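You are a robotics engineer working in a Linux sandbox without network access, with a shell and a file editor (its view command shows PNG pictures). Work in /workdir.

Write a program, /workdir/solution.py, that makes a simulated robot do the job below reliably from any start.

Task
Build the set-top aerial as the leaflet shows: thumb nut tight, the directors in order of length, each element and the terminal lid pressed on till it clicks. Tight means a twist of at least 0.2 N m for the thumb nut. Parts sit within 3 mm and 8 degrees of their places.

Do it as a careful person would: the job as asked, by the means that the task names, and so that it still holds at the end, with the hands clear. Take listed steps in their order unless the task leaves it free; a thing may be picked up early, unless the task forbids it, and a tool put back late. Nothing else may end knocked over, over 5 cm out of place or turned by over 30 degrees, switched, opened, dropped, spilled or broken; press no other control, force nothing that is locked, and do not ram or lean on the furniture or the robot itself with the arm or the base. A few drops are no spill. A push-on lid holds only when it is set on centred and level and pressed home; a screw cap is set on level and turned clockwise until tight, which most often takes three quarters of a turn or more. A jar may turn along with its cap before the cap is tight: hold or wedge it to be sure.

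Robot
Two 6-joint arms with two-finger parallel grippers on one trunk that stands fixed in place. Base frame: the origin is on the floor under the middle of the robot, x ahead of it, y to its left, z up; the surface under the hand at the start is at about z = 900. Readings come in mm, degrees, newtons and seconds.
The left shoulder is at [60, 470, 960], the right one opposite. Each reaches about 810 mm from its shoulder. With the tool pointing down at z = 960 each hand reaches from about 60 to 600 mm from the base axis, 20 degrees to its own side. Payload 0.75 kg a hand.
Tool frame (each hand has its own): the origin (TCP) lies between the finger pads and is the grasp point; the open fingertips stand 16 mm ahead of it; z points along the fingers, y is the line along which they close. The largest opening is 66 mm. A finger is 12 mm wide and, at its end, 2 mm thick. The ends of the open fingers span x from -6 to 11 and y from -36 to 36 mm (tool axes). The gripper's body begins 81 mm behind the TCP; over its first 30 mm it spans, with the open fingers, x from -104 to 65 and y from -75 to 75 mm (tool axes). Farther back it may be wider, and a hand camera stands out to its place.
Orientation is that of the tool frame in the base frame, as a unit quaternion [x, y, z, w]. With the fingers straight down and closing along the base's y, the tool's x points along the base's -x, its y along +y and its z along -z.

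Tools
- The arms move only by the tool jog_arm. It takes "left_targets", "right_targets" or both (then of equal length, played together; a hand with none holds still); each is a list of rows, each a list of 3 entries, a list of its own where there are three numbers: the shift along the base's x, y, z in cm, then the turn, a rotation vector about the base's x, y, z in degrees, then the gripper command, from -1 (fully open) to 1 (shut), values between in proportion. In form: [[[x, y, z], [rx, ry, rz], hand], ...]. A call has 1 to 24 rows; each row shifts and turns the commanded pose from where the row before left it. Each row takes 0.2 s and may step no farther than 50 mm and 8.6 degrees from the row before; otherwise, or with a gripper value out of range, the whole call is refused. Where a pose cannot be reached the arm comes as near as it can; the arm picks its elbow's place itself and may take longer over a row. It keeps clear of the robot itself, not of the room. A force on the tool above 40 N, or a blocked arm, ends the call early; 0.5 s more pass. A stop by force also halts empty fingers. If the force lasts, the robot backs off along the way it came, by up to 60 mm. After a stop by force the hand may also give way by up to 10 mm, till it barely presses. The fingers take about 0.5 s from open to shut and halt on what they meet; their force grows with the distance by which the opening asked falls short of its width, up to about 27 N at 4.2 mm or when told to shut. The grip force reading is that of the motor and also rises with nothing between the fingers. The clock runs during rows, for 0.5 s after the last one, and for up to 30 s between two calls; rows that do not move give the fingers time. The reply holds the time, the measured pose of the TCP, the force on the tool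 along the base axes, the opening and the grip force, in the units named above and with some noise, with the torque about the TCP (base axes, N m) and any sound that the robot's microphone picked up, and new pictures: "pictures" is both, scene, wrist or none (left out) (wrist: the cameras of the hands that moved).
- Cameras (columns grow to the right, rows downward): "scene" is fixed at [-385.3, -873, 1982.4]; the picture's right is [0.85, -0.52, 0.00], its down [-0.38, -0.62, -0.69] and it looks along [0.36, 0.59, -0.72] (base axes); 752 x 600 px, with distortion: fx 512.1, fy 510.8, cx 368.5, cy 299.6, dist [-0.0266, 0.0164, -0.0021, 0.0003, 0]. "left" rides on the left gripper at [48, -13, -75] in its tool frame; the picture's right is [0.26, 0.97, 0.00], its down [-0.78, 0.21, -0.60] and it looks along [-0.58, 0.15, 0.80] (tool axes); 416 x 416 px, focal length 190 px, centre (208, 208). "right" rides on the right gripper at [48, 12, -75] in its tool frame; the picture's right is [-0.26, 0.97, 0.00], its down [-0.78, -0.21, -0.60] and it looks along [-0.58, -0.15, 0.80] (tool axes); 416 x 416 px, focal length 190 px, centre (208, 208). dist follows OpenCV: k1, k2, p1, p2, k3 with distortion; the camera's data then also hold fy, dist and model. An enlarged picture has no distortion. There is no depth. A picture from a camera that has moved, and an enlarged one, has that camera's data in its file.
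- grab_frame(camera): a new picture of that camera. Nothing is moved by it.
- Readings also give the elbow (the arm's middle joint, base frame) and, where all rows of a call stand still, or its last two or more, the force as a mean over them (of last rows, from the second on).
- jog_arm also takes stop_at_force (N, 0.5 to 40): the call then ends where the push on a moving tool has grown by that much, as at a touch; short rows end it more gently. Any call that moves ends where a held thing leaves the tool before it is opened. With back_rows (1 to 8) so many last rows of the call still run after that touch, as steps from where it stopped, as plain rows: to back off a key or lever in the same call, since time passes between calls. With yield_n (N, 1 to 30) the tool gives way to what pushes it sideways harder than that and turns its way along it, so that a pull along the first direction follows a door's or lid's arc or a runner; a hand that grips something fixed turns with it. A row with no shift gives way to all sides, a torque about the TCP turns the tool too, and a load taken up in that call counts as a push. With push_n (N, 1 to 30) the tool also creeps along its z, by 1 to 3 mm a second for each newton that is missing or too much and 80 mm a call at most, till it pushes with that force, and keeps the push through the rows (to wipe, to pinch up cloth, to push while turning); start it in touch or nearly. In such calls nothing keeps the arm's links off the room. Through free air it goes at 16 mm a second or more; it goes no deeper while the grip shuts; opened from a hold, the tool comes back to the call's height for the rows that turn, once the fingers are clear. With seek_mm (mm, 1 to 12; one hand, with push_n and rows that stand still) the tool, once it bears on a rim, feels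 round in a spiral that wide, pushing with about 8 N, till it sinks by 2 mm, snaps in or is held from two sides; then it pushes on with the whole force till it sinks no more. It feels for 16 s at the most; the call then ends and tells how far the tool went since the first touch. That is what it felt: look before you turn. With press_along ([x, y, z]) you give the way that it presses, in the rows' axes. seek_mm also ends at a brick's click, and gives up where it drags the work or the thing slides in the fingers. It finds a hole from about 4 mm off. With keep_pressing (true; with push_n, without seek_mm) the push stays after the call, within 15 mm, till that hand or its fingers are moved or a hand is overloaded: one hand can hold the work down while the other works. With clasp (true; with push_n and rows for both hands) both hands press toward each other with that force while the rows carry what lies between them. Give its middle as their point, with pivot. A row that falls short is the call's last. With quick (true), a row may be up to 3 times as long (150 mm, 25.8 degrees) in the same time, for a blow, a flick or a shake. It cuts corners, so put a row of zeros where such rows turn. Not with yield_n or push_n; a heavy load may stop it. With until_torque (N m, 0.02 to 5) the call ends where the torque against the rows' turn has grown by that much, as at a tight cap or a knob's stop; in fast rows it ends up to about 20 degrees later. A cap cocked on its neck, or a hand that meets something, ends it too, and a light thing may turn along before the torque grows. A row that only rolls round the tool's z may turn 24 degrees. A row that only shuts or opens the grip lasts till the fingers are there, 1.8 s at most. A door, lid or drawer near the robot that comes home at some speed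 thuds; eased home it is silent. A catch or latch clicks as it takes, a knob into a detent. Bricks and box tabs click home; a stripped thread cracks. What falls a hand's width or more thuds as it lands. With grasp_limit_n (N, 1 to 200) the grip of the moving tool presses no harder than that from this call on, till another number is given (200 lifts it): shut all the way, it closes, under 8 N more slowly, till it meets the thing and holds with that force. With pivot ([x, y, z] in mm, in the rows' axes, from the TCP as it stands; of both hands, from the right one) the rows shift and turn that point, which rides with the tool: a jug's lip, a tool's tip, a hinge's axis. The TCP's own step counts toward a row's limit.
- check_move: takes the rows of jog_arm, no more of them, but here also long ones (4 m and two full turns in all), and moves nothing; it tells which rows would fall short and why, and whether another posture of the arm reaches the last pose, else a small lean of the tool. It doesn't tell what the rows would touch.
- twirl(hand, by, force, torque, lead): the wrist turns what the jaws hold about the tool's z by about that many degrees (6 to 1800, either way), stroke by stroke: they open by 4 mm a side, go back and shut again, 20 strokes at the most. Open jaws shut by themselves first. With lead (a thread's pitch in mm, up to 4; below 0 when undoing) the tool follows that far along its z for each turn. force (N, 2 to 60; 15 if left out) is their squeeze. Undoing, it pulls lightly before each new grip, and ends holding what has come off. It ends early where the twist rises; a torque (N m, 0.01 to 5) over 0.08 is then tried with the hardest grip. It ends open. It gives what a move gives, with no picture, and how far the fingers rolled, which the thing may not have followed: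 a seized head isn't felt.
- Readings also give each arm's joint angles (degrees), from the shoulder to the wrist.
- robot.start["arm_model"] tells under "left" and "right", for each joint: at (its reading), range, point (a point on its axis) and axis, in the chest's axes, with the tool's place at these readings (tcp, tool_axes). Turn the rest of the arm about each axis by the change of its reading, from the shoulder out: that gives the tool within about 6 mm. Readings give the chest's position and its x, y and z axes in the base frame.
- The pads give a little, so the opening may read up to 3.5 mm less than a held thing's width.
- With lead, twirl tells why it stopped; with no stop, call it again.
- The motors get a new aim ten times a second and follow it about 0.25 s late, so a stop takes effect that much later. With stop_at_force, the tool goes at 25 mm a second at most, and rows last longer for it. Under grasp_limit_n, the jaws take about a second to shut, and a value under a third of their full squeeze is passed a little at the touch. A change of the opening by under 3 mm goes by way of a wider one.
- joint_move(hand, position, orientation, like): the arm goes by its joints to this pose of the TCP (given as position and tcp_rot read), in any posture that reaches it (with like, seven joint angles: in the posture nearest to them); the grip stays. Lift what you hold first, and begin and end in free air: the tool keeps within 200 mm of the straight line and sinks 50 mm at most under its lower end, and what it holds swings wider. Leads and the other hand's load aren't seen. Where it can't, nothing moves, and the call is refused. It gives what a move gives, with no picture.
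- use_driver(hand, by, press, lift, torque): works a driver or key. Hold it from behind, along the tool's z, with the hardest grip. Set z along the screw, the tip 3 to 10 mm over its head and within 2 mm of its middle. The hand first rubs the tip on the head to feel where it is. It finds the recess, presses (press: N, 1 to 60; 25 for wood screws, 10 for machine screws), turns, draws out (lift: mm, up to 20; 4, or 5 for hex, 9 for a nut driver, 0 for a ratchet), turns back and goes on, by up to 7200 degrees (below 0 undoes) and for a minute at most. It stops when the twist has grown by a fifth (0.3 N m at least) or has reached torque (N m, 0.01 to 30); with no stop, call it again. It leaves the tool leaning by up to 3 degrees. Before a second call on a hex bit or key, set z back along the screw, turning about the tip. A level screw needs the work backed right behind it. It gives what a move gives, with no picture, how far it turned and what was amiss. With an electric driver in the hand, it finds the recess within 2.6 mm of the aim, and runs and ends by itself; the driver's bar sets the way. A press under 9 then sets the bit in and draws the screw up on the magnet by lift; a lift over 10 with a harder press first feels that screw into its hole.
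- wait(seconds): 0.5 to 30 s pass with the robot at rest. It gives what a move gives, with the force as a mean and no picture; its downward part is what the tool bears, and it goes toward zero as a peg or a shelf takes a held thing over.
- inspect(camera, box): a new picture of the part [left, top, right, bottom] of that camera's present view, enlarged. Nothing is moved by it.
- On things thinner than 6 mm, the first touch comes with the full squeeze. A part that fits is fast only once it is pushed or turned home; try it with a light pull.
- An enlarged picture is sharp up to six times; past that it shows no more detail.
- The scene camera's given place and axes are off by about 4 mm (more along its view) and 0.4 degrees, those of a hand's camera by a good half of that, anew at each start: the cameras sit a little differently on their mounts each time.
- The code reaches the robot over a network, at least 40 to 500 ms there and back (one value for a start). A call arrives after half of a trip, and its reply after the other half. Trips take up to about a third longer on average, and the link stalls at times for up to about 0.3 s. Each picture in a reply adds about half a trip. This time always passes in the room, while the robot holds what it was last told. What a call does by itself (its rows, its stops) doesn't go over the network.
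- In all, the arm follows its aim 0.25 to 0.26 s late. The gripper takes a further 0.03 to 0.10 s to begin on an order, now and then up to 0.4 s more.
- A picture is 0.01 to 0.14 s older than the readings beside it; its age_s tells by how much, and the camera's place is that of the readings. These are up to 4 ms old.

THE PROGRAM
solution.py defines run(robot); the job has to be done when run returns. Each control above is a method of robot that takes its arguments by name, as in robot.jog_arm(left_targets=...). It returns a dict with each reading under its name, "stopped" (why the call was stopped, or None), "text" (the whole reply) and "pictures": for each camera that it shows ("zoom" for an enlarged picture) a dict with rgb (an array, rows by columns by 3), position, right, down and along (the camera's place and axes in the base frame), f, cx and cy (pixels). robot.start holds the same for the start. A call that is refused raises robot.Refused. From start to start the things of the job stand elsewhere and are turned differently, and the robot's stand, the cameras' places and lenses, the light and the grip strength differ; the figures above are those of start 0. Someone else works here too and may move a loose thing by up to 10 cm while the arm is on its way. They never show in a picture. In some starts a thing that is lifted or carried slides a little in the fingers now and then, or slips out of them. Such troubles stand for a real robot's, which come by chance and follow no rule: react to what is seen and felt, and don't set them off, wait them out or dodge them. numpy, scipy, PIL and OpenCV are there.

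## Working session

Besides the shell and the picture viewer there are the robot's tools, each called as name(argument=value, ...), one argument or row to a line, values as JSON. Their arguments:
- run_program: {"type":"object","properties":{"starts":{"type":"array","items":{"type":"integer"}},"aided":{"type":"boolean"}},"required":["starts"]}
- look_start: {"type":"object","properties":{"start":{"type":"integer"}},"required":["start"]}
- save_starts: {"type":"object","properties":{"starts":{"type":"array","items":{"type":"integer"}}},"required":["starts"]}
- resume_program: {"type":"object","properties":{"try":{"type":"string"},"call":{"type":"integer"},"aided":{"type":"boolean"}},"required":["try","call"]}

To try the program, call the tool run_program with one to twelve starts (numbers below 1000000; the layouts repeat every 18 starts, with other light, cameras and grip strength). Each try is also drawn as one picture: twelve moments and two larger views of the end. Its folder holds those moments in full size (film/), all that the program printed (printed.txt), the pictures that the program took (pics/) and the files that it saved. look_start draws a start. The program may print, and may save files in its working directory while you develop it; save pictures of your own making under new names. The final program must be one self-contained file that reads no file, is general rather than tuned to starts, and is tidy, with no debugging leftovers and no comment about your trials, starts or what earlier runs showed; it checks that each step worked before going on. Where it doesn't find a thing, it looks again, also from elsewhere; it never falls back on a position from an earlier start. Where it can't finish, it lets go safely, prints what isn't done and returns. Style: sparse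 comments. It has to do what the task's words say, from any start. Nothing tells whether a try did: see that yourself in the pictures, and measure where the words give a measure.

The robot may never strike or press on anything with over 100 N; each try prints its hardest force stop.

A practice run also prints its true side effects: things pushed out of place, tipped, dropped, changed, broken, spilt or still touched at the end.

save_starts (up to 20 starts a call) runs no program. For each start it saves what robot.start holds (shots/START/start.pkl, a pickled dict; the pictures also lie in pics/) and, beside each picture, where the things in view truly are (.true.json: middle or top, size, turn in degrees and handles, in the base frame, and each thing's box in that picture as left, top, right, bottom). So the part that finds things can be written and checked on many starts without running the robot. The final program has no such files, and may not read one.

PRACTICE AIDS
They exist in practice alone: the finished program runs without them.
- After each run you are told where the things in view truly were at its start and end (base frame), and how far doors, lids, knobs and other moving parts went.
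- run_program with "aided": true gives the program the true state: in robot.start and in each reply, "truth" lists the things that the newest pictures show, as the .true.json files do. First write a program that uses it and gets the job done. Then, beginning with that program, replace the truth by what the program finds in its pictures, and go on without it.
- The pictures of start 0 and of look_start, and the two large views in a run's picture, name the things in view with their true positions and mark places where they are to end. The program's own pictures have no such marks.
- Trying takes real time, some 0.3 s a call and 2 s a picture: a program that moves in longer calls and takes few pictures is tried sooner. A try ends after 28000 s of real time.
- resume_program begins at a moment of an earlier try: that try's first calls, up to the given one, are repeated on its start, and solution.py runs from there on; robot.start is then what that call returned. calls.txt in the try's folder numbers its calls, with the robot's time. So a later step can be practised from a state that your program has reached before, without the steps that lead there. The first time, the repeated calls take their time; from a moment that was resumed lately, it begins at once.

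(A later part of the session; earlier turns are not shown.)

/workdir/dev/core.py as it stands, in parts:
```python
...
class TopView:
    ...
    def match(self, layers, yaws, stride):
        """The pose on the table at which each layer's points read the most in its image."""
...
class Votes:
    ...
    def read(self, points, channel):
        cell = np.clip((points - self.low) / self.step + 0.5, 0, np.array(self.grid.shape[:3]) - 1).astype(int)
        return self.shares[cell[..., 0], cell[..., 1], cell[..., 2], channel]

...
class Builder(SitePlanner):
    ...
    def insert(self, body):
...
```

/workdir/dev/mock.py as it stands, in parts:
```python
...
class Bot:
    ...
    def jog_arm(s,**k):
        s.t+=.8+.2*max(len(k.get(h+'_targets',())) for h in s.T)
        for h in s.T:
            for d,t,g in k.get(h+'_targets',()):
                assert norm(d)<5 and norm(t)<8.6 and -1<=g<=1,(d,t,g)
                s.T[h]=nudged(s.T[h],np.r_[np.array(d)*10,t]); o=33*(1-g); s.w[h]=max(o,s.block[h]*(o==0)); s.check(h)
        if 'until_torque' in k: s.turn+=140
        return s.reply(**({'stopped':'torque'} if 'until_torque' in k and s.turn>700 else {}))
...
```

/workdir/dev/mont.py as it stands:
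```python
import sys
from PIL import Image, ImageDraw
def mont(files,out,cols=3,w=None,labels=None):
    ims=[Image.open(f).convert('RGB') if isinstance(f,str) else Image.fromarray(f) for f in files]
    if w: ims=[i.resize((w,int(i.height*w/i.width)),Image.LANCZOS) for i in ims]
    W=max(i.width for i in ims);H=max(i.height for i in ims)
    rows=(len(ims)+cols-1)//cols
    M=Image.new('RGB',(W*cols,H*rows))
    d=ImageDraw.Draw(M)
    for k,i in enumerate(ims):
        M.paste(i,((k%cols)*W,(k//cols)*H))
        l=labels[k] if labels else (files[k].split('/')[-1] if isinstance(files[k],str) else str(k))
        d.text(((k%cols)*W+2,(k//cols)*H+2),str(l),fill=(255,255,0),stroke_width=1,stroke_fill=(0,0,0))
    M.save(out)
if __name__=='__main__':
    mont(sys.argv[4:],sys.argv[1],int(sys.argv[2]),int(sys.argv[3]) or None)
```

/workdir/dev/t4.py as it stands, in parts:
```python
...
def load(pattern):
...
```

```bash
cd /workdir; cp tmp/final_v4.py solution.py; cmp solution.py runs/052_start1853/solution.py && echo restored; cat runs/053*/printed.txt
```

```text
restored
left
108 -0.03 1074 31 | 108 0.16 1075 0 | 108 -0.19 1076 0 | 108 -0.17 1076 0 | 108 -0.17 1075 0 | 108 -0.19 1076 0 | 108 -0.16 1076 0 | 108 -0.17 1076 0 | 108 -0.15 1076 0 | 108 -0.19 1076 0 | 108 -0.16 1076 0 | 108 -0.14 1077 0 | 108 -0.17 1076 0 | 108 -0.15 1077 0 | 108 -0.20 1077 0 | 108 -0.15 1077 0 | 108 -0.16 1076 0 | 108 -0.23 1072 0 | 108 -0.09 1072 0 | 108 0.18 1063 0 | 108 0.17 1063 0 | 108 0.16 1063 0 | 108 0.11 1064 0 | 108 0.04 1064 0 | 108 0.18 1064 0 | 108 0.15 1065 0 | 108 0.16 1065 0 | 108 0.19 1065 0 | 108 0.19 1066 0 | 108 0.14 1067 0 | 108 0.20 1066 0 | 108 0.21 1067 0 | 108 0.16 1068 0 | 108 0.13 1068 0 | 108 0.21 1068 0 | 108 0.11 1067 0 | 108 0.12 1067 0 | 108 0.16 1066 0 | 108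 0.25 1066 0 | 108 0.32 1066 0 | 108 0.28 1066 0 | 
```

```bash
cd /workdir; sed -n 585,630p runs/052_start1845/calls.txt | tr '\n' ';'; echo; sed -n 612,626p runs/053_start1845/calls.txt | tr '\n' ';'; ls runs/053_start1845/pics | head -5; python - <<'E'
import sys,glob,os,json; sys.path.insert(0,'dev')
from mont import mont
k=lambda x:int(os.path.basename(x).split('_')[0])
P=sorted(glob.glob('runs/053_start1845/pics/*.png'),key=k); n=k(P[0])
Q=[x for x in sorted(glob.glob('runs/052_start1845/pics/*.png'),key=k) if k(x)<n][-9:]
for x in Q+P[:1]: print(x,json.load(open(x[:-3]+'json'))['position'])
mont(Q+[P[0],P[-1],sorted(glob.glob('runs/053_start1845/film/*'))[-1]],'tmp/m.png',4,420)
E
```

```text
585 1101.7 s jog_arm;586 1101.9 s inspect;587 1107.0 s jog_arm;588 1107.2 s inspect;589 1109.1 s jog_arm;590 1110.4 s jog_arm;591 1111.5 s jog_arm;592 1112.8 s jog_arm;593 1114.0 s wait;594 1115.1 s wait;595 1116.2 s wait;596 1117.1 s jog_arm;597 1118.3 s wait;598 1119.4 s wait;599 1120.6 s wait;600 1121.4 s jog_arm;601 1122.6 s wait;602 1123.8 s wait;603 1124.9 s wait;604 1126.0 s jog_arm;605 1127.2 s wait;606 1128.3 s wait;607 1129.5 s wait;608 1130.3 s jog_arm;609 1131.5 s wait;610 1132.7 s wait;611 1133.8 s wait;612 1134.7 s jog_arm;613 1135.9 s wait;614 1137.0 s wait;615 1138.2 s wait;616 1139.1 s jog_arm;617 1140.2 s wait;618 1141.4 s wait;619 1142.5 s wait;620 1143.4 s jog_arm;621 1144.7 s jog_arm;622 1145.9 s jog_arm;623 1147.8 s jog_arm;624 1149.0 s jog_arm;625 1153.8 s jog_arm;626 1153.9 s inspect;627 1158.5 s jog_arm;628 1158.7 s inspect;629 1161.3 s jog_arm;630 1161.5 s inspect;
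612 1134.7 s jog_arm;613 1135.9 s wait;614 1137.0 s wait;615 1138.2 s wait;616 1139.1 s jog_arm;617 1140.2 s wait;618 1141.4 s wait;619 1142.5 s wait;620 1142.7 s grab_frame;621 1143.7 s jog_arm;622 1145.3 s wait;623 1145.5 s grab_frame;624 1146.7 s jog_arm;625 1148.3 s wait;626 1148.5 s grab_frame;670_right.json
670_right.png
673_right.json
673_right.png
676_right.json
runs/052_start1845/pics/599_zoom.png [267.5, -39.4, 1138.5]
runs/052_start1845/pics/621_zoom.png [271.9, 119.6, 1203.6]
runs/052_start1845/pics/624_zoom.png [439.2, -463.9, 1137.3]
runs/052_start1845/pics/625_zoom.png [271.7, 120.4, 1204.8]
runs/052_start1845/pics/627_zoom.png [470.7, -366.8, 1152.2]
runs/052_start1845/pics/629_zoom.png [227.3, 182.1, 1286.3]
runs/052_start1845/pics/631_zoom.png [272.8, -370.0, 1271.1]
runs/052_start1845/pics/634_zoom.png [465.3, -124.4, 1136.5]
runs/052_start1845/pics/637_zoom.png [225.7, 12.9, 1152.2]
runs/053_start1845/pics/670_right.png [459.2, -172.2, 1113.2]
```

View /workdir/tmp/m.png

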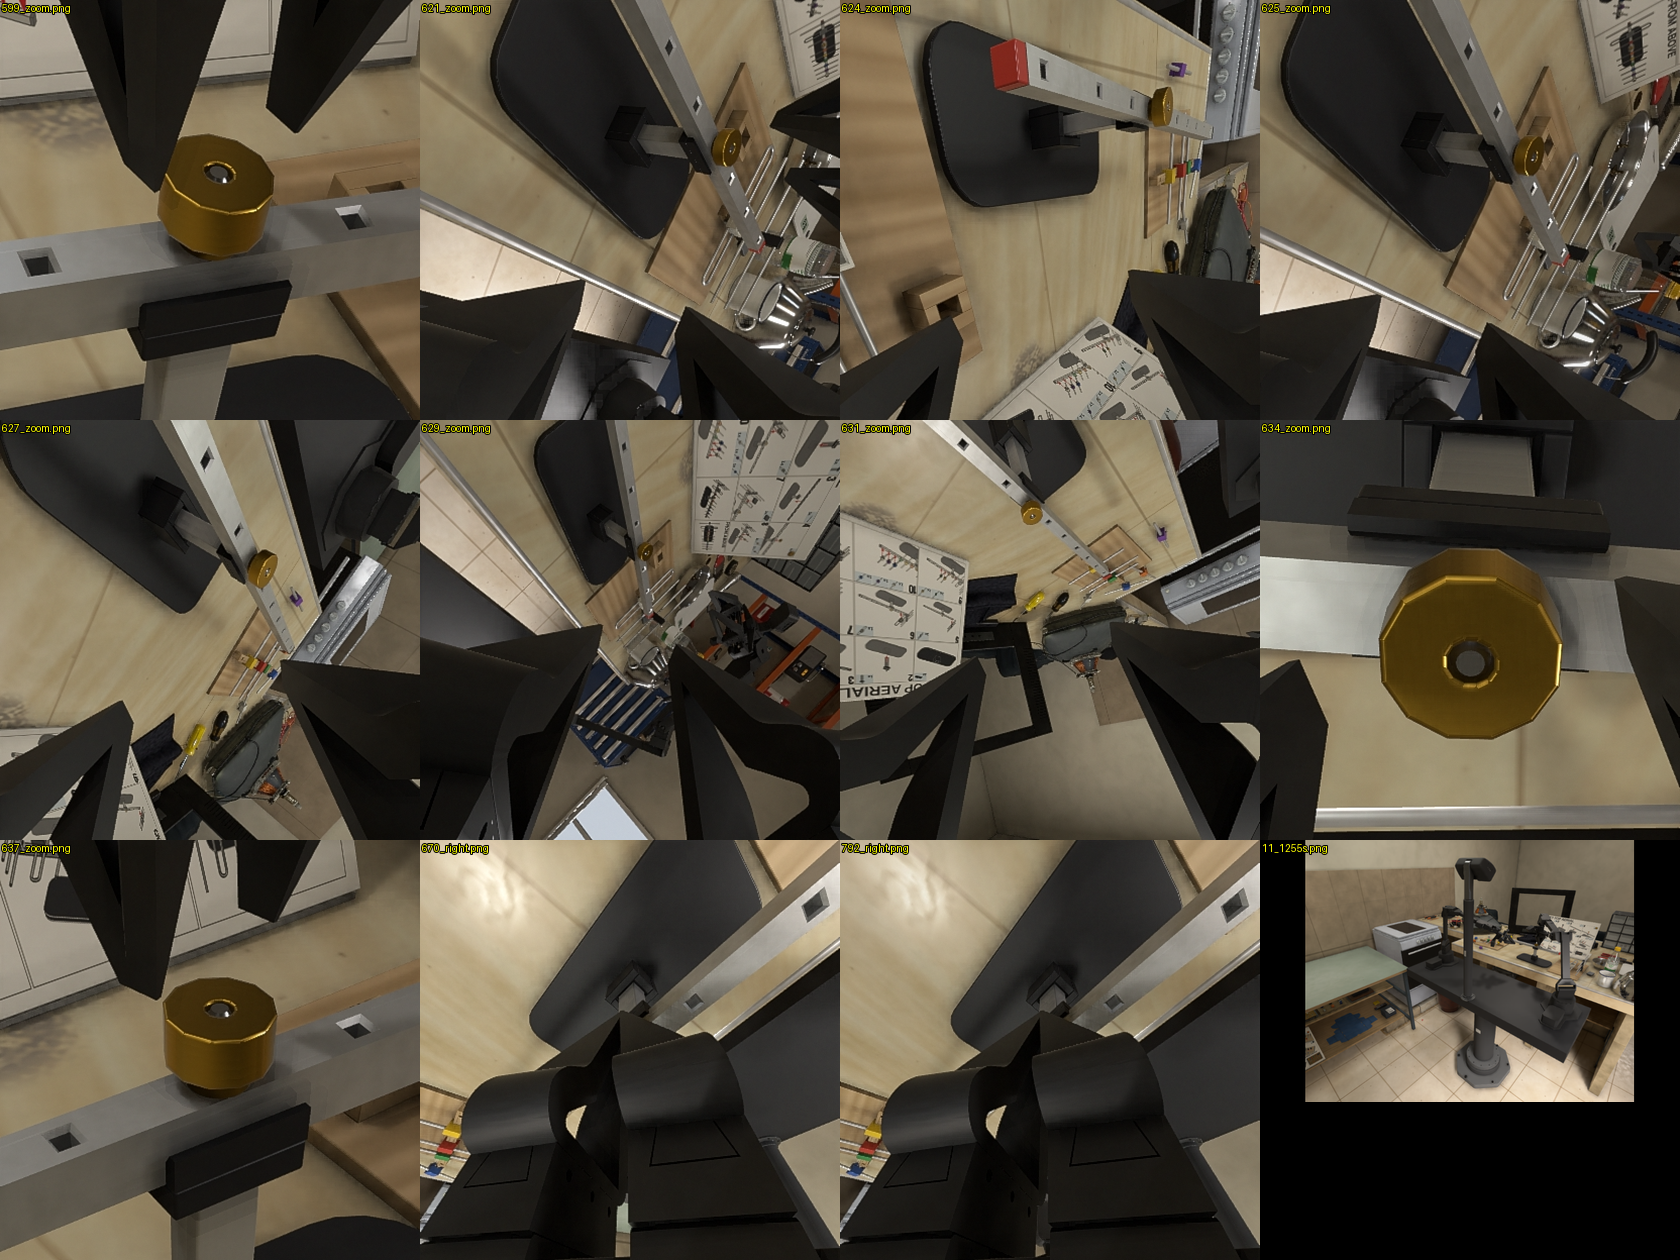

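```bash
cd /workdir; cmp solution.py tmp/final_v4.py && echo same; ls; ls tmp | tail -30; ls tries 2>/dev/null | tail -20
```

```text
same
dev
pics
runs
shots
solution.py
src
start0
tmp
site113.png
site114.png
site116.png
site117.png
site12.png
site13.png
site14.png
site15.png
site16.png
site17.png
site2.png
site3.png
site4.png
site5.png
site6.png
site7.png
site8.png
site9.png
top0.png
top1.png
top10.png
top13.png
top16.png
top2.png
top3.png
top4.png
top5.png
top6.png
top7.png
top8.png
```

```bash
cd /workdir; grep -n "def \|^class " solution.py | head -200
```

```text
28:def norm(v):
32:def unit(v):
37:def batches(items, size):
41:def rot(vector):
45:def rotvec(R):
49:def pose(p=(0, 0, 0), R=np.eye(3)):
55:def spin(axis, angle):
64:def shift(x=0.0, y=0.0, z=0.0):
68:def apply(T, points):
75:def nudged(T, step):
79:def offset(A, B):
85:def angle(a, b):
89:def heading(v):
93:def swing(a, b):
98:def levelled(T, height):
107:def forward(q, base, side):
116:def inverse(T, base, side):
141:class Trouble(Exception):
145:class NoWay(Trouble):
149:class NoGrasp(NoWay):
153:class Lost(Trouble):
160:def fingers_down(yaw=0.0, pitch=0.0, roll=0.0):
164:class Arm:
167:    def __init__(self, rig, name):
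186:    def base(self):
189:    def fk(self, q):
192:    def ik(self, T):
195:    def reading(self, key):
198:    def read_motors(self):
203:    def q(self):
207:    def tool(self):
211:    def mount(self):
215:    def width(self):
218:    def margin(self, T):
223:    def lead(self, q, slack):
229:    def give(self, force, point=None):
235:    def rows_to(self, command):
240:    def rows(self, path):
247:    def push(self, force, point=None, trim=0.0):
255:    def line(self, goal, step=40.0, turn=6.0):
261:    def along(self, tools):
265:    def arc(self, start, goal, step=32.0, turn=5.6):
272:    def follow(self, path, **options):
275:    def settle(self, goal, tolerance=1.0, step=12.0):
285:    def roll(self, turn, rise=0.0, **options):
289:    def set_opening(self, opening):
293:    def take(self, body, local):
299:    def forget_load(self):
303:    def let_go(self):
307:    def back_off(self, distance=35.0):
311:def camera_pose(picture):
316:class Rig:
319:    def __init__(self, robot):
325:    def other(self, arm):
328:    def call(self, control, **arguments):
347:    def play(self, rows, free=True, **options):
382:def contrast(a, b):
386:def likeness(tone, paint):
390:def both_fingers(corners, opening):
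394:class View:
397:    def __init__(self, arm, picture):
408:    def mask_fingers(self, margin):
415:    def tone(self, uv, blur=0.5):
423:    def likeness(self, paint):
428:    def update(self):
433:    def depth(self, points):
436:    def project(self, points):
440:    def local_rays(self, uv):
444:    def rays(self, uv):
447:    def paint(self, mask, points, value=1):
451:    def sees(self, uv, border=2):
457:def sample(image, uv):
470:def block(*sides):
475:def ring(radius, count, *heights, start=0.0):
480:def frame(width, depth, z, x=0.0):
484:def between(a, b, step):
489:def thinned(points, step):
493:class Shape:
496:    def __init__(self, solids, rods=(), rims=(), step=2.5):
524:    def add_solid(self, paint, corners, skin):
535:    def uncovered(self, columns, depth=0):
539:    def heights(self, points):
543:    def distance(self, points):
546:    def hides(self, points, eye, grow=-0.5):
553:    def outline(self, eye):
577:def layout(site):
585:def alike(name, where):
590:def cheeks(paint, length=18, root=0.0, tip=-7.5):
595:def element(paint, height, solids, rods, rims=()):
600:def part_shapes():
633:class Body:
636:    def __init__(self, name, shape, where=None, holder=None):
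640:    def adopt(self, guess):
645:    def pose(self):
649:    def middle(self):
652:    def carrier(self, view):
655:    def pose_in(self, view):
658:    def at(self, where):
663:def hand_shape(opening):
669:def sharpest(views, point, count):
674:def in_sight(view, points, bodies):
689:class Trace:
694:    def __init__(self, body, view, bodies, reach, slide, most=260):
729:    def votes(self, slides):
736:    def errors(self, tolerance):
753:def support(traces, play=4.0):
762:def fit(subjects, views, others=(), reaches=(6, 3, 1.5), leeway=(10, 10, 10, 10, 10, 10), search=False):
793:def refit(body, starts, views, others, leeway, doubt):
795:    def merit(guess):
810:def match_views(views):
827:def intersect(views, first, second, ray1, ray2):
838:def balance(arm, views):
845:class Calibration:
851:    def __init__(self, arms, views):
861:    def errors(self):
864:    def adopt(self, errors, views):
870:    def locate_camera(self, arm, views):
884:    def varied(self, measure, views):
893:    def align(self, views):
894:        def misses():
908:    def adjust(self, bodies, views, grounded=()):
910:        def sightings():
941:    def refine(self, bodies, views, grounded):
950:    def learn(self, body):
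973:def standing(up):
977:def round_outline(corners, step):
981:class TopView:
986:    def __init__(self, views, height):
993:    def merge(views, grid):
1007:    def like(self, paint):
1010:    def under(self, body):
1014:    def without(self, bodies):
1020:    def cells(self, points):
1024:    def match(self, layers, yaws, stride):
1036:    def guesses(self, body):
1047:    def front_edge(self):
1052:    def covered(self, edge, bodies, size):
1061:class Votes:
1064:    def __init__(self, views, paints, low, high, step):
1088:    def channel(self, paints):
1091:    def read(self, points, channel):
1095:    def erase(self, body):
1101:    def marks(self, paint, size):
1110:def evolved(T, merit, scales):
1119:def guesses(body, mark, views):
1132:    def merit(T):
1147:def lowest(body):
1153:def variants(body):
1180:def rated(guess):
1188:def majority(answers):
1193:def boom_signs(boom, views):
1207:def best(bodies):
1211:def fitted(body, where, views, others, reaches=(3, 1.5)):
1222:def polished(body, views, others):
1233:def identify(body, marks, views, others):
1252:def identify_fallen_boom(boom, views, others):
1259:    def merit(T):
1276:def identify_flat(body, top, views, others):
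1284:def identify_boards(boards, top, views, others):
1306:def hand_balls(opening):
1312:def placed(T, balls):
1317:def arm_balls(arm, q, cargo):
1324:def cargo_of(arm):
1329:def gaps(balls, others):
1336:class Room:
1341:    def __init__(self, ground, edge, bodies, views):
1350:    def bottle_caps(self, views):
1358:    def inset(self, points):
1362:    def clutter(self, points):
1369:class Obstacles:
1372:    def __init__(self, room, bodies, balls=()):
1379:    def from_bodies(self, points):
1388:    def clearance(self, balls, floor=TABLE):
1399:    def spare(self, arm, tools, cargo):
1410:class Route:
1416:    def __init__(self, arm, goal, obstacles):
1423:    def free(self, q, growth):
1431:    def passable(self, a, b, growth):
1436:    def stations(self, count):
1448:    def find(self):
1477:def grasps_at(centre, closing, width, tilts, cost=0.0, firm=True, depth=5.0, approach=-EZ):
1484:def rod_grasps(centre, width, rolls, depth=5.0):
1491:def list_grasps(name):
1542:class Grasps:
1545:    def __init__(self, name, shape):
1551:    def clears(shape, tool, width):
1557:    def bulk(tool, width):
1561:    def apart_from(self, balls):
1565:    def apart(self):
1568:    def relayed(self, costs):
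1576:def strain(arm, tools, leeway=0.0):
1582:def access(arm, tools, widths, obstacles, rise, leeway=0.0):
1609:def mirrored(arm, x, y, z, yaw, pitch, roll):
1613:def balls_of(arm):
1617:def heart(body):
1622:def spots_on(body, point, radius):
1629:def hidden_share(eyes, spots, bodies):
1638:class Workplace(Rig):
1641:    def __init__(self, robot):
1646:    def others(self, *bodies):
```

```bash
cd /workdir; ls runs | tail -5; ls runs/053* ; cat runs/053*/printed.txt | head -30; echo ----; sed -n 570,630p runs/052_start1845/calls.txt | cut -c1-330; ls -t tmp/*.py dev/*.py | head -5
```

```text
052_start1850
052_start1851
052_start1852
052_start1853
053_start1845
calls.txt
film
film.png
pics
printed.txt
solution.py
left
108 -0.03 1074 31 | 108 0.16 1075 0 | 108 -0.19 1076 0 | 108 -0.17 1076 0 | 108 -0.17 1075 0 | 108 -0.19 1076 0 | 108 -0.16 1076 0 | 108 -0.17 1076 0 | 108 -0.15 1076 0 | 108 -0.19 1076 0 | 108 -0.16 1076 0 | 108 -0.14 1077 0 | 108 -0.17 1076 0 | 108 -0.15 1077 0 | 108 -0.20 1077 0 | 108 -0.15 1077 0 | 108 -0.16 1076 0 | 108 -0.23 1072 0 | 108 -0.09 1072 0 | 108 0.18 1063 0 | 108 0.17 1063 0 | 108 0.16 1063 0 | 108 0.11 1064 0 | 108 0.04 1064 0 | 108 0.18 1064 0 | 108 0.15 1065 0 | 108 0.16 1065 0 | 108 0.19 1065 0 | 108 0.19 1066 0 | 108 0.14 1067 0 | 108 0.20 1066 0 | 108 0.21 1067 0 | 108 0.16 1068 0 | 108 0.13 1068 0 | 108 0.21 1068 0 | 108 0.11 1067 0 | 108 0.12 1067 0 | 108 0.16 1066 0 | 108 0.25 1066 0 | 108 0.32 1066 0 | 108 0.28 1066 0 | ----
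570 1070.2 s jog_arm
571 1071.7 s jog_arm
572 1075.8 s jog_arm
573 1076.0 s inspect
574 1081.8 s jog_arm
575 1084.3 s jog_arm
576 1084.4 s inspect
577 1085.0 s inspect
578 1087.9 s jog_arm
579 1088.1 s inspect
580 1090.8 s jog_arm
581 1090.9 s inspect
582 1093.7 s jog_arm
583 1093.8 s inspect
584 1100.0 s jog_arm
585 1101.7 s jog_arm
586 1101.9 s inspect
587 1107.0 s jog_arm
588 1107.2 s inspect
589 1109.1 s jog_arm
590 1110.4 s jog_arm
591 1111.5 s jog_arm
592 1112.8 s jog_arm
593 1114.0 s wait
594 1115.1 s wait
595 1116.2 s wait
596 1117.1 s jog_arm
597 1118.3 s wait
598 1119.4 s wait
599 1120.6 s wait
600 1121.4 s jog_arm
601 1122.6 s wait
602 1123.8 s wait
603 1124.9 s wait
604 1126.0 s jog_arm
605 1127.2 s wait
606 1128.3 s wait
607 1129.5 s wait
608 1130.3 s jog_arm
609 1131.5 s wait
610 1132.7 s wait
611 1133.8 s wait
612 1134.7 s jog_arm
613 1135.9 s wait
614 1137.0 s wait
615 1138.2 s wait
616 1139.1 s jog_arm
617 1140.2 s wait
618 1141.4 s wait
619 1142.5 s wait
620 1143.4 s jog_arm
621 1144.7 s jog_arm
622 1145.9 s jog_arm
623 1147.8 s jog_arm
624 1149.0 s jog_arm
625 1153.8 s jog_arm
626 1153.9 s inspect
627 1158.5 s jog_arm
628 1158.7 s inspect
629 1161.3 s jog_arm
630 1161.5 s inspect
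tmp/final_v4.py
dev/core.py
dev/x.py
dev/t_rest.py
dev/t_roll.py
```

```bash
cd /workdir; grep -n "twist\|def tighten\|def screw" solution.py; cat runs/052_start1845/printed.txt | head -40
```

```text
130:    twist = np.degrees(np.arctan2(M[..., 2, 1], -M[..., 2, 0]))
131:    return np.stack([-side * yaw, lean - kink, bend + kink, -side * roll, pitch, -side * twist], -1)
2106:def screwing_pose(arm, nut, turn=0.0):
2300:TIGHT, SNUG = 0.2, 0.31  # the least twist and the one aimed for, in N m beyond that of the free-running nut
2314:        self.felt = [0.0]  # the twists measured on the nut
2318:        return max(self.felt) > TIGHT + 0.04 or sum(twist > TIGHT for twist in self.felt) >= 4
2553:    def twist(self, arm):
2557:        """Whether the fingers are square on the nut and clear of the boom, whose rubbing would pass for twist."""
2561:    def twist_home(self, arm, free_twist):
2568:            self.felt.append(self.twist(arm) - free_twist)
2576:    def stroke(self, arm, twists):
2582:            if arm.roll(STROKE / 2, until_torque=0.11)["stopped"] or arm.reading("moment")[2] > np.median(twists) + 0.1:
2583:                self.twist_home(arm, np.median(twists))
2585:            twists.append(arm.reading("moment")[2])
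2588:    def tighten(self):
2589:        nut, twists = self.bodies["nut"], [0.05]
2608:            self.stroke(arm, twists)
2642:        print(f"The aerial is built; the thumb nut took a twist of {max(builder.felt):.2f} N m.")
Trying again: the nut does not get tight.
The aerial is built; the thumb nut took a twist of 0.29 N m.
```

```bash
cd /workdir; sed -n 2545,2660p solution.py; echo ------; cat runs/053_start1845/solution.py; sed -n 283,292p solution.py
```

```text
                try:
                    self.press_again(suspects[-1])
                except NoWay as trouble:
                    print(f"Not sure of a click: {trouble}.")
            if not self.popped:
                suspects.pop()
        self.clicks, self.snapped = self.clicks + self.missing_clicks(), False

    def twist(self, arm):
        return np.mean([self.call("wait", seconds=0.5)[f"{arm.name}_moment"][2] for _ in range(3)])

    def has_nut(self, arm):
        """Whether the fingers are square on the nut and clear of the boom, whose rubbing would pass for twist."""
        over_boom = apply(arm.tool, FINGERTIP)[2] - self.seat(self.bodies["nut"])[2, 3]
        return abs(arm.width - NUT_WIDTH) < 3 and over_boom > 1.5

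    def twist_home(self, arm, free_twist):
        """Turns on in small steps, measuring each, and bears down to keep the foot still."""
        level = arm.tool[2, 3]
        arm.push(-3.5 * EZ)
        for step in range(16):
            if not self.has_nut(arm):
                break
            self.felt.append(self.twist(arm) - free_twist)
            if self.felt[-1] > SNUG or arm.margin(arm.tool) < -3 or (step > 4 and max(self.felt[-5:]) < 0.06):
                break
            sunk = max(level - arm.tool[2, 3], 0)  # pads that slip round the nut also slide down it, so the push eases
            level -= sunk
            arm.roll(np.clip(60 * (SNUG - self.felt[-1]), 4, 8), rise=sunk)
        arm.push((0, 0, 0))

    def stroke(self, arm, twists):
        """Grips the nut and turns it as far as the wrist goes, or till it is tight."""
        arm.set_opening(0)
        for _ in range(2):
            if abs(arm.width - NUT_WIDTH) > 3:
                raise Trouble("the fingers have no hold on the nut")
            if arm.roll(STROKE / 2, until_torque=0.11)["stopped"] or arm.reading("moment")[2] > np.median(twists) + 0.1:
                self.twist_home(arm, np.median(twists))
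                break
            twists.append(arm.reading("moment")[2])
        arm.set_opening(NUT_WIDTH + SLACK)

    def tighten(self):
        nut, twists = self.bodies["nut"], [0.05]
        if self.setbacks:
            self.find_aerial()
        arm = min(self.arms, key=lambda arm: strain(arm, screwing_pose(arm, nut.pose)))
        for strokes in range(16):
            if self.tight:
                return self.find_aerial()
            above, arm.opening = shift(z=12) @ screwing_pose(arm, nut.pose, 150), NUT_WIDTH + SLACK
            if strokes:
                arm.follow(arm.arc(arm.q, arm.ik(above)))
            else:
                self.move(arm, shift(z=6) @ above)
            nearly_tight = max(self.felt[-5:]) > 0.12  # then the nut goes to the middle of the pads, which hold best
            if strokes % 3 == 0 or nearly_tight:
                own = self.zoom(arm, nut.middle, 30)
                nut.local = levelled(nut.local, nut.local[2, 3])
                if not self.track(nut, [own, self.look(nut.middle, 40, [own], 25, [nut], [self.other(arm)])]):
                    raise Trouble("the nut is not where it was")
            arm.settle(screwing_pose(arm, nut.pose, 150) @ shift(-FINGERTIP[0] * nearly_tight), 1.5, step=5)
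            self.stroke(arm, twists)
            arm.settle(pose(above[:3, 3] + 12 * self.tight * EZ, arm.tool[:3, :3]), 3.5, step=6)
            nut.local[2, 3] = max(nut.local[2, 3] - PITCH * STROKE / 360, self.seat(nut)[2, 3])
        raise Trouble("the nut does not get tight")

    def remaining(self):
        return [name for name in SEATS if self.bodies[name] not in self.fitted]

    def build(self):
        self.survey()
        for name in MARKS:
            if self.bodies[name].support < 0.5:
                self.persist(self.locate, self.bodies[name], tries=3)
        self.persist(self.set_foot)
        for _ in range(2 * len(SEATS)):
            if not self.remaining():
                return
            name = self.remaining()[0]
            self.persist(self.fit_part, self.bodies[name])
            if name == "nut":
                self.persist(self.tighten)
            self.persist(self.mend)

    def finish(self):
        """Leaves the hands empty and clear of the aerial."""
        for arm in self.arms if self.room else ():
            with contextlib.suppress(Trouble):
                self.persist(self.rest, arm)


def run(robot):
    builder = Builder(robot)
    try:
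        builder.build()
        print(f"The aerial is built; the thumb nut took a twist of {max(builder.felt):.2f} N m.")
    except SETBACKS as trouble:
        undone = builder.remaining() + ["tightening the nut"] * (not builder.tight)
        print(f"Stopped: {trouble}. Not done: {', '.join(undone) or 'making sure of every click'}.")
    builder.finish()
------
import numpy as np
def run(robot):
    s=robot.start; h=min(('left','right'),key=lambda h:abs(s[h+'_width']-24)); o='left' if h=='right' else 'right'
    def show(r):
        y={t['name']:t.get('yaw') for t in robot.grab_frame(camera=o).get('truth')}
        print(round((y['thumb nut']-y.get('mast',y.get('boom')))%360),'%.2f'%r[h+'_moment'][2],round(r[h+'_position'][2]),round(r[h+'_width']),r.get('heard') or '',end='| ')
    print(h); show(s)
    for turn in [5]*18+[-5]*22:
        robot.jog_arm(**{h+'_targets':[[[0,0,0],[0,0,turn],1]]})
        show(robot.wait(seconds=1))
                raise Trouble(f"the {self.name} hand is held up")

    def roll(self, turn, rise=0.0, **options):
        """Turns the tool clockwise about its own axis."""
        return self.rig.play({self: self.rows_to(shift(z=rise) @ self.command @ spin(2, turn))}, free=False, **options)

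    def set_opening(self, opening):
        self.opening = min(opening, FULL_OPENING)
        self.rig.play({self: self.rows_to(self.command) * 2}, free=False)
```

```bash
cd /workdir; ls -l --time-style=full-iso runs/053_start1845 runs/052_start1853 | cut -c24-; cat > solution.py <<'EOF'
import numpy as np
def run(robot):
    h, o = 'right', 'left'
    def show():
        rs = [robot.wait(seconds=0.5) for _ in range(3)]
        r = rs[-1]
        y = {t['name']: t.get('yaw') for t in robot.grab_frame(camera=o).get('truth')}
        print(round((y['thumb nut'] - y.get('mast', y.get('boom'))) % 360, 1), '%.3f' % np.mean([k[h + '_moment'][2] for k in rs]),
              round(r[h + '_position'][2], 1), round(r[h + '_width'], 1), end=' | ')
        return r
    r = show()
    for turn in [-4] * 14:
        robot.jog_arm(right_targets=[[[0, 0, 0.02], [0, 0, turn], 1]])
        r = show()
        if r['right_width'] < 15:
            break
    print('\nfree:')
    robot.jog_arm(right_targets=[[[0, 0, 0], [0, 0, 0], -0.3]] * 3 + [[[0, 0, 1], [0, 0, 0], -0.3]] * 3)
    for turn in [-4] * 4:
        robot.jog_arm(right_targets=[[[0, 0, 0], [0, 0, turn], -0.3]])
        show()
EOF
(sleep 1500; cp /workdir/tmp/final_v4.py /workdir/solution.py) >/dev/null 2>&1 &
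```

```text
t   15257 1970-01-01 00:00:00.000000000 +0000 calls.txt
t    4096 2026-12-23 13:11:14.399231131 +0000 film
t 1318694 1970-01-01 00:00:00.000000000 +0000 film.png
t   16384 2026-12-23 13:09:07.829122600 +0000 pics
t      61 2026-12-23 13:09:26.655227193 +0000 printed.txt
t  135519 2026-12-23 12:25:15.724774946 +0000 solution.py



t   14678 1970-01-01 00:00:00.000000000 +0000 calls.txt
t    4096 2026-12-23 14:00:19.799338783 +0000 film
t 1145217 1970-01-01 00:00:00.000000000 +0000 film.png
t    4096 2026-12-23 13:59:26.808120655 +0000 pics
t     762 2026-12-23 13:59:26.811336846 +0000 printed.txt
t     580 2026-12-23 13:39:21.342225066 +0000 solution.py
```

resume_program(
  try="052_start1845",
  call=595,
  aided=true,
)

```text
start 1845: the program ran to its end; ended at 1206 s after 95 calls; force stops 0; side effects: none; picture: runs/054_start1845/film.png
truly, at the start (base frame, mm): aerial foot middle [507.0, -7.0, 923.0], turned -89.0 degrees; mast middle [393.0, -212.0, 963.0], turned 23.0 degrees; boom middle [326.0, 33.0, 907.0], turned -88.0 degrees; thumb nut middle [306.0, -269.0, 909.0], turned -23.0 degrees; reflector middle [455.0, -450.0, 954.0], turned -90.0 degrees; dipole middle [455.0, -390.0, 930.0], turned -90.0 degrees; director middle [492.0, 322.0, 926.0], turned -88.0 degrees; director middle [424.0, 468.0, 911.0], turned -171.0 degrees; director middle [495.0, 250.0, 926.0], turned -88.0 degrees; director middle [491.0, 358.0, 926.0], turned -88.0 degrees; director middle [496.0, 214.0, 926.0], turned -88.0 degrees; director middle [333.0, 322.0, 911.0], turned 0.0 degrees; director middle [436.0, 165.0, 911.0], turned -92.0 degrees; terminal lid middle [460.0, -178.0, 908.0], turned -109.0 degrees; director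 board middle [492.0, 322.0, 912.0], turned -88.0 degrees; fittings board middle [455.0, -370.0, 915.0], turned -90.0 degrees
truly, at the end (base frame, mm): aerial foot middle [415.0, -129.0, 923.0], turned -95.0 degrees; mast middle [415.0, -128.0, 975.0], turned 85.0 degrees; boom middle [419.0, -77.0, 1015.0], turned 85.0 degrees; thumb nut middle [415.0, -127.0, 1031.0], turned 171.0 degrees; reflector middle [455.0, -450.0, 954.0], turned -90.0 degrees; dipole middle [455.0, -390.0, 930.0], turned -90.0 degrees; director middle [492.0, 322.0, 926.0], turned -88.0 degrees; director middle [424.0, 468.0, 911.0], turned -171.0 degrees; director middle [495.0, 250.0, 926.0], turned -88.0 degrees; director middle [490.0, 358.0, 926.0], turned -88.0 degrees; director middle [497.0, 510.0, 911.0], turned -118.0 degrees; director middle [333.0, 322.0, 911.0], turned 0.0 degrees; director middle [618.0, 441.0, 912.0], turned -54.0 degrees; terminal lid middle [461.0, -513.0, 908.0], turned -103.0 degrees; fittings board middle [455.0, -370.0, 915.0], turned -90.0 degrees; leaflet middle [765.0, -225.0, 1033.0], turned -90.0 degrees
109.0 -0.053 1045.5 24.0 | 109.0 -0.007 1045.2 24.2 | 109.0 0.020 1043.8 23.5 | 108.0 -0.027 1041.4 23.2 | 108.0 0.017 1040.6 22.9 | 108.0 0.043 1039.9 22.9 | 108.0 0.127 1039.5 22.9 | 108.0 0.180 1038.9 22.9 | 108.0 0.077 1038.8 22.8 | 104.0 0.097 1038.8 22.8 | 100.0 0.090 1038.8 22.8 | 96.0 0.110 1038.8 22.8 | 93.0 0.133 1038.7 22.8 | 90.0 0.167 1038.7 22.8 | 86.0 0.170 1038.6 22.8 | 
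free:
86.0 0.033 1062.9 42.9 | 86.0 0.000 1062.3 42.9 | 86.0 0.017 1063.4 42.9 | 86.0 -0.003 1063.0 42.9 |
```

```bash
cd /workdir; cp tmp/final_v4.py solution.py; cmp solution.py runs/052_start1845/solution.py && echo restored
```

```text
restored
```

```bash
cd /workdir; pkill -f "sleep 1500"; sleep 1; python3 - <<'EOF'
import glob,re
for d in sorted(glob.glob('runs/052_*')):
    calls=[l.split()[-1] for l in open(d+'/calls.txt') if l.strip()]
    s=''.join({'wait':'w','jog_arm':'j'}.get(c,'i') for c in calls)
    groups=[(m.group().count('www'),len(re.match('j*',s[m.end():]).group())) for m in re.finditer(r'www(?:jwww)*',s)]
    print(d[-4:],groups,open(d+'/printed.txt').read().strip().splitlines()[-1][-22:])
EOF
cmp solution.py runs/052_start1853/solution.py && python3 -m py_compile solution.py && echo "final file = tested file"
```

```text
1842 [(5, 4)] k a twist of 0.32 N m.
1843 [(6, 6)] k a twist of 0.35 N m.
1844 [(5, 4)] k a twist of 0.32 N m.
1845 [(8, 6), (1, 6), (2, 11), (1, 10), (4, 6), (1, 6), (1, 6), (3, 6), (2, 8), (7, 6)] k a twist of 0.29 N m.
1846 [(10, 5)] k a twist of 0.40 N m.
1847 [(8, 5)] k a twist of 0.37 N m.
1848 [(8, 6)] k a twist of 0.33 N m.
1849 [(7, 5)] k a twist of 0.31 N m.
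1850 [(10, 5)] k a twist of 0.43 N m.
1851 [(9, 5)] k a twist of 0.35 N m.
1852 [(8, 7)] k a twist of 0.29 N m.
1853 [(7, 5)] k a twist of 0.36 N m.
final file = tested file
```

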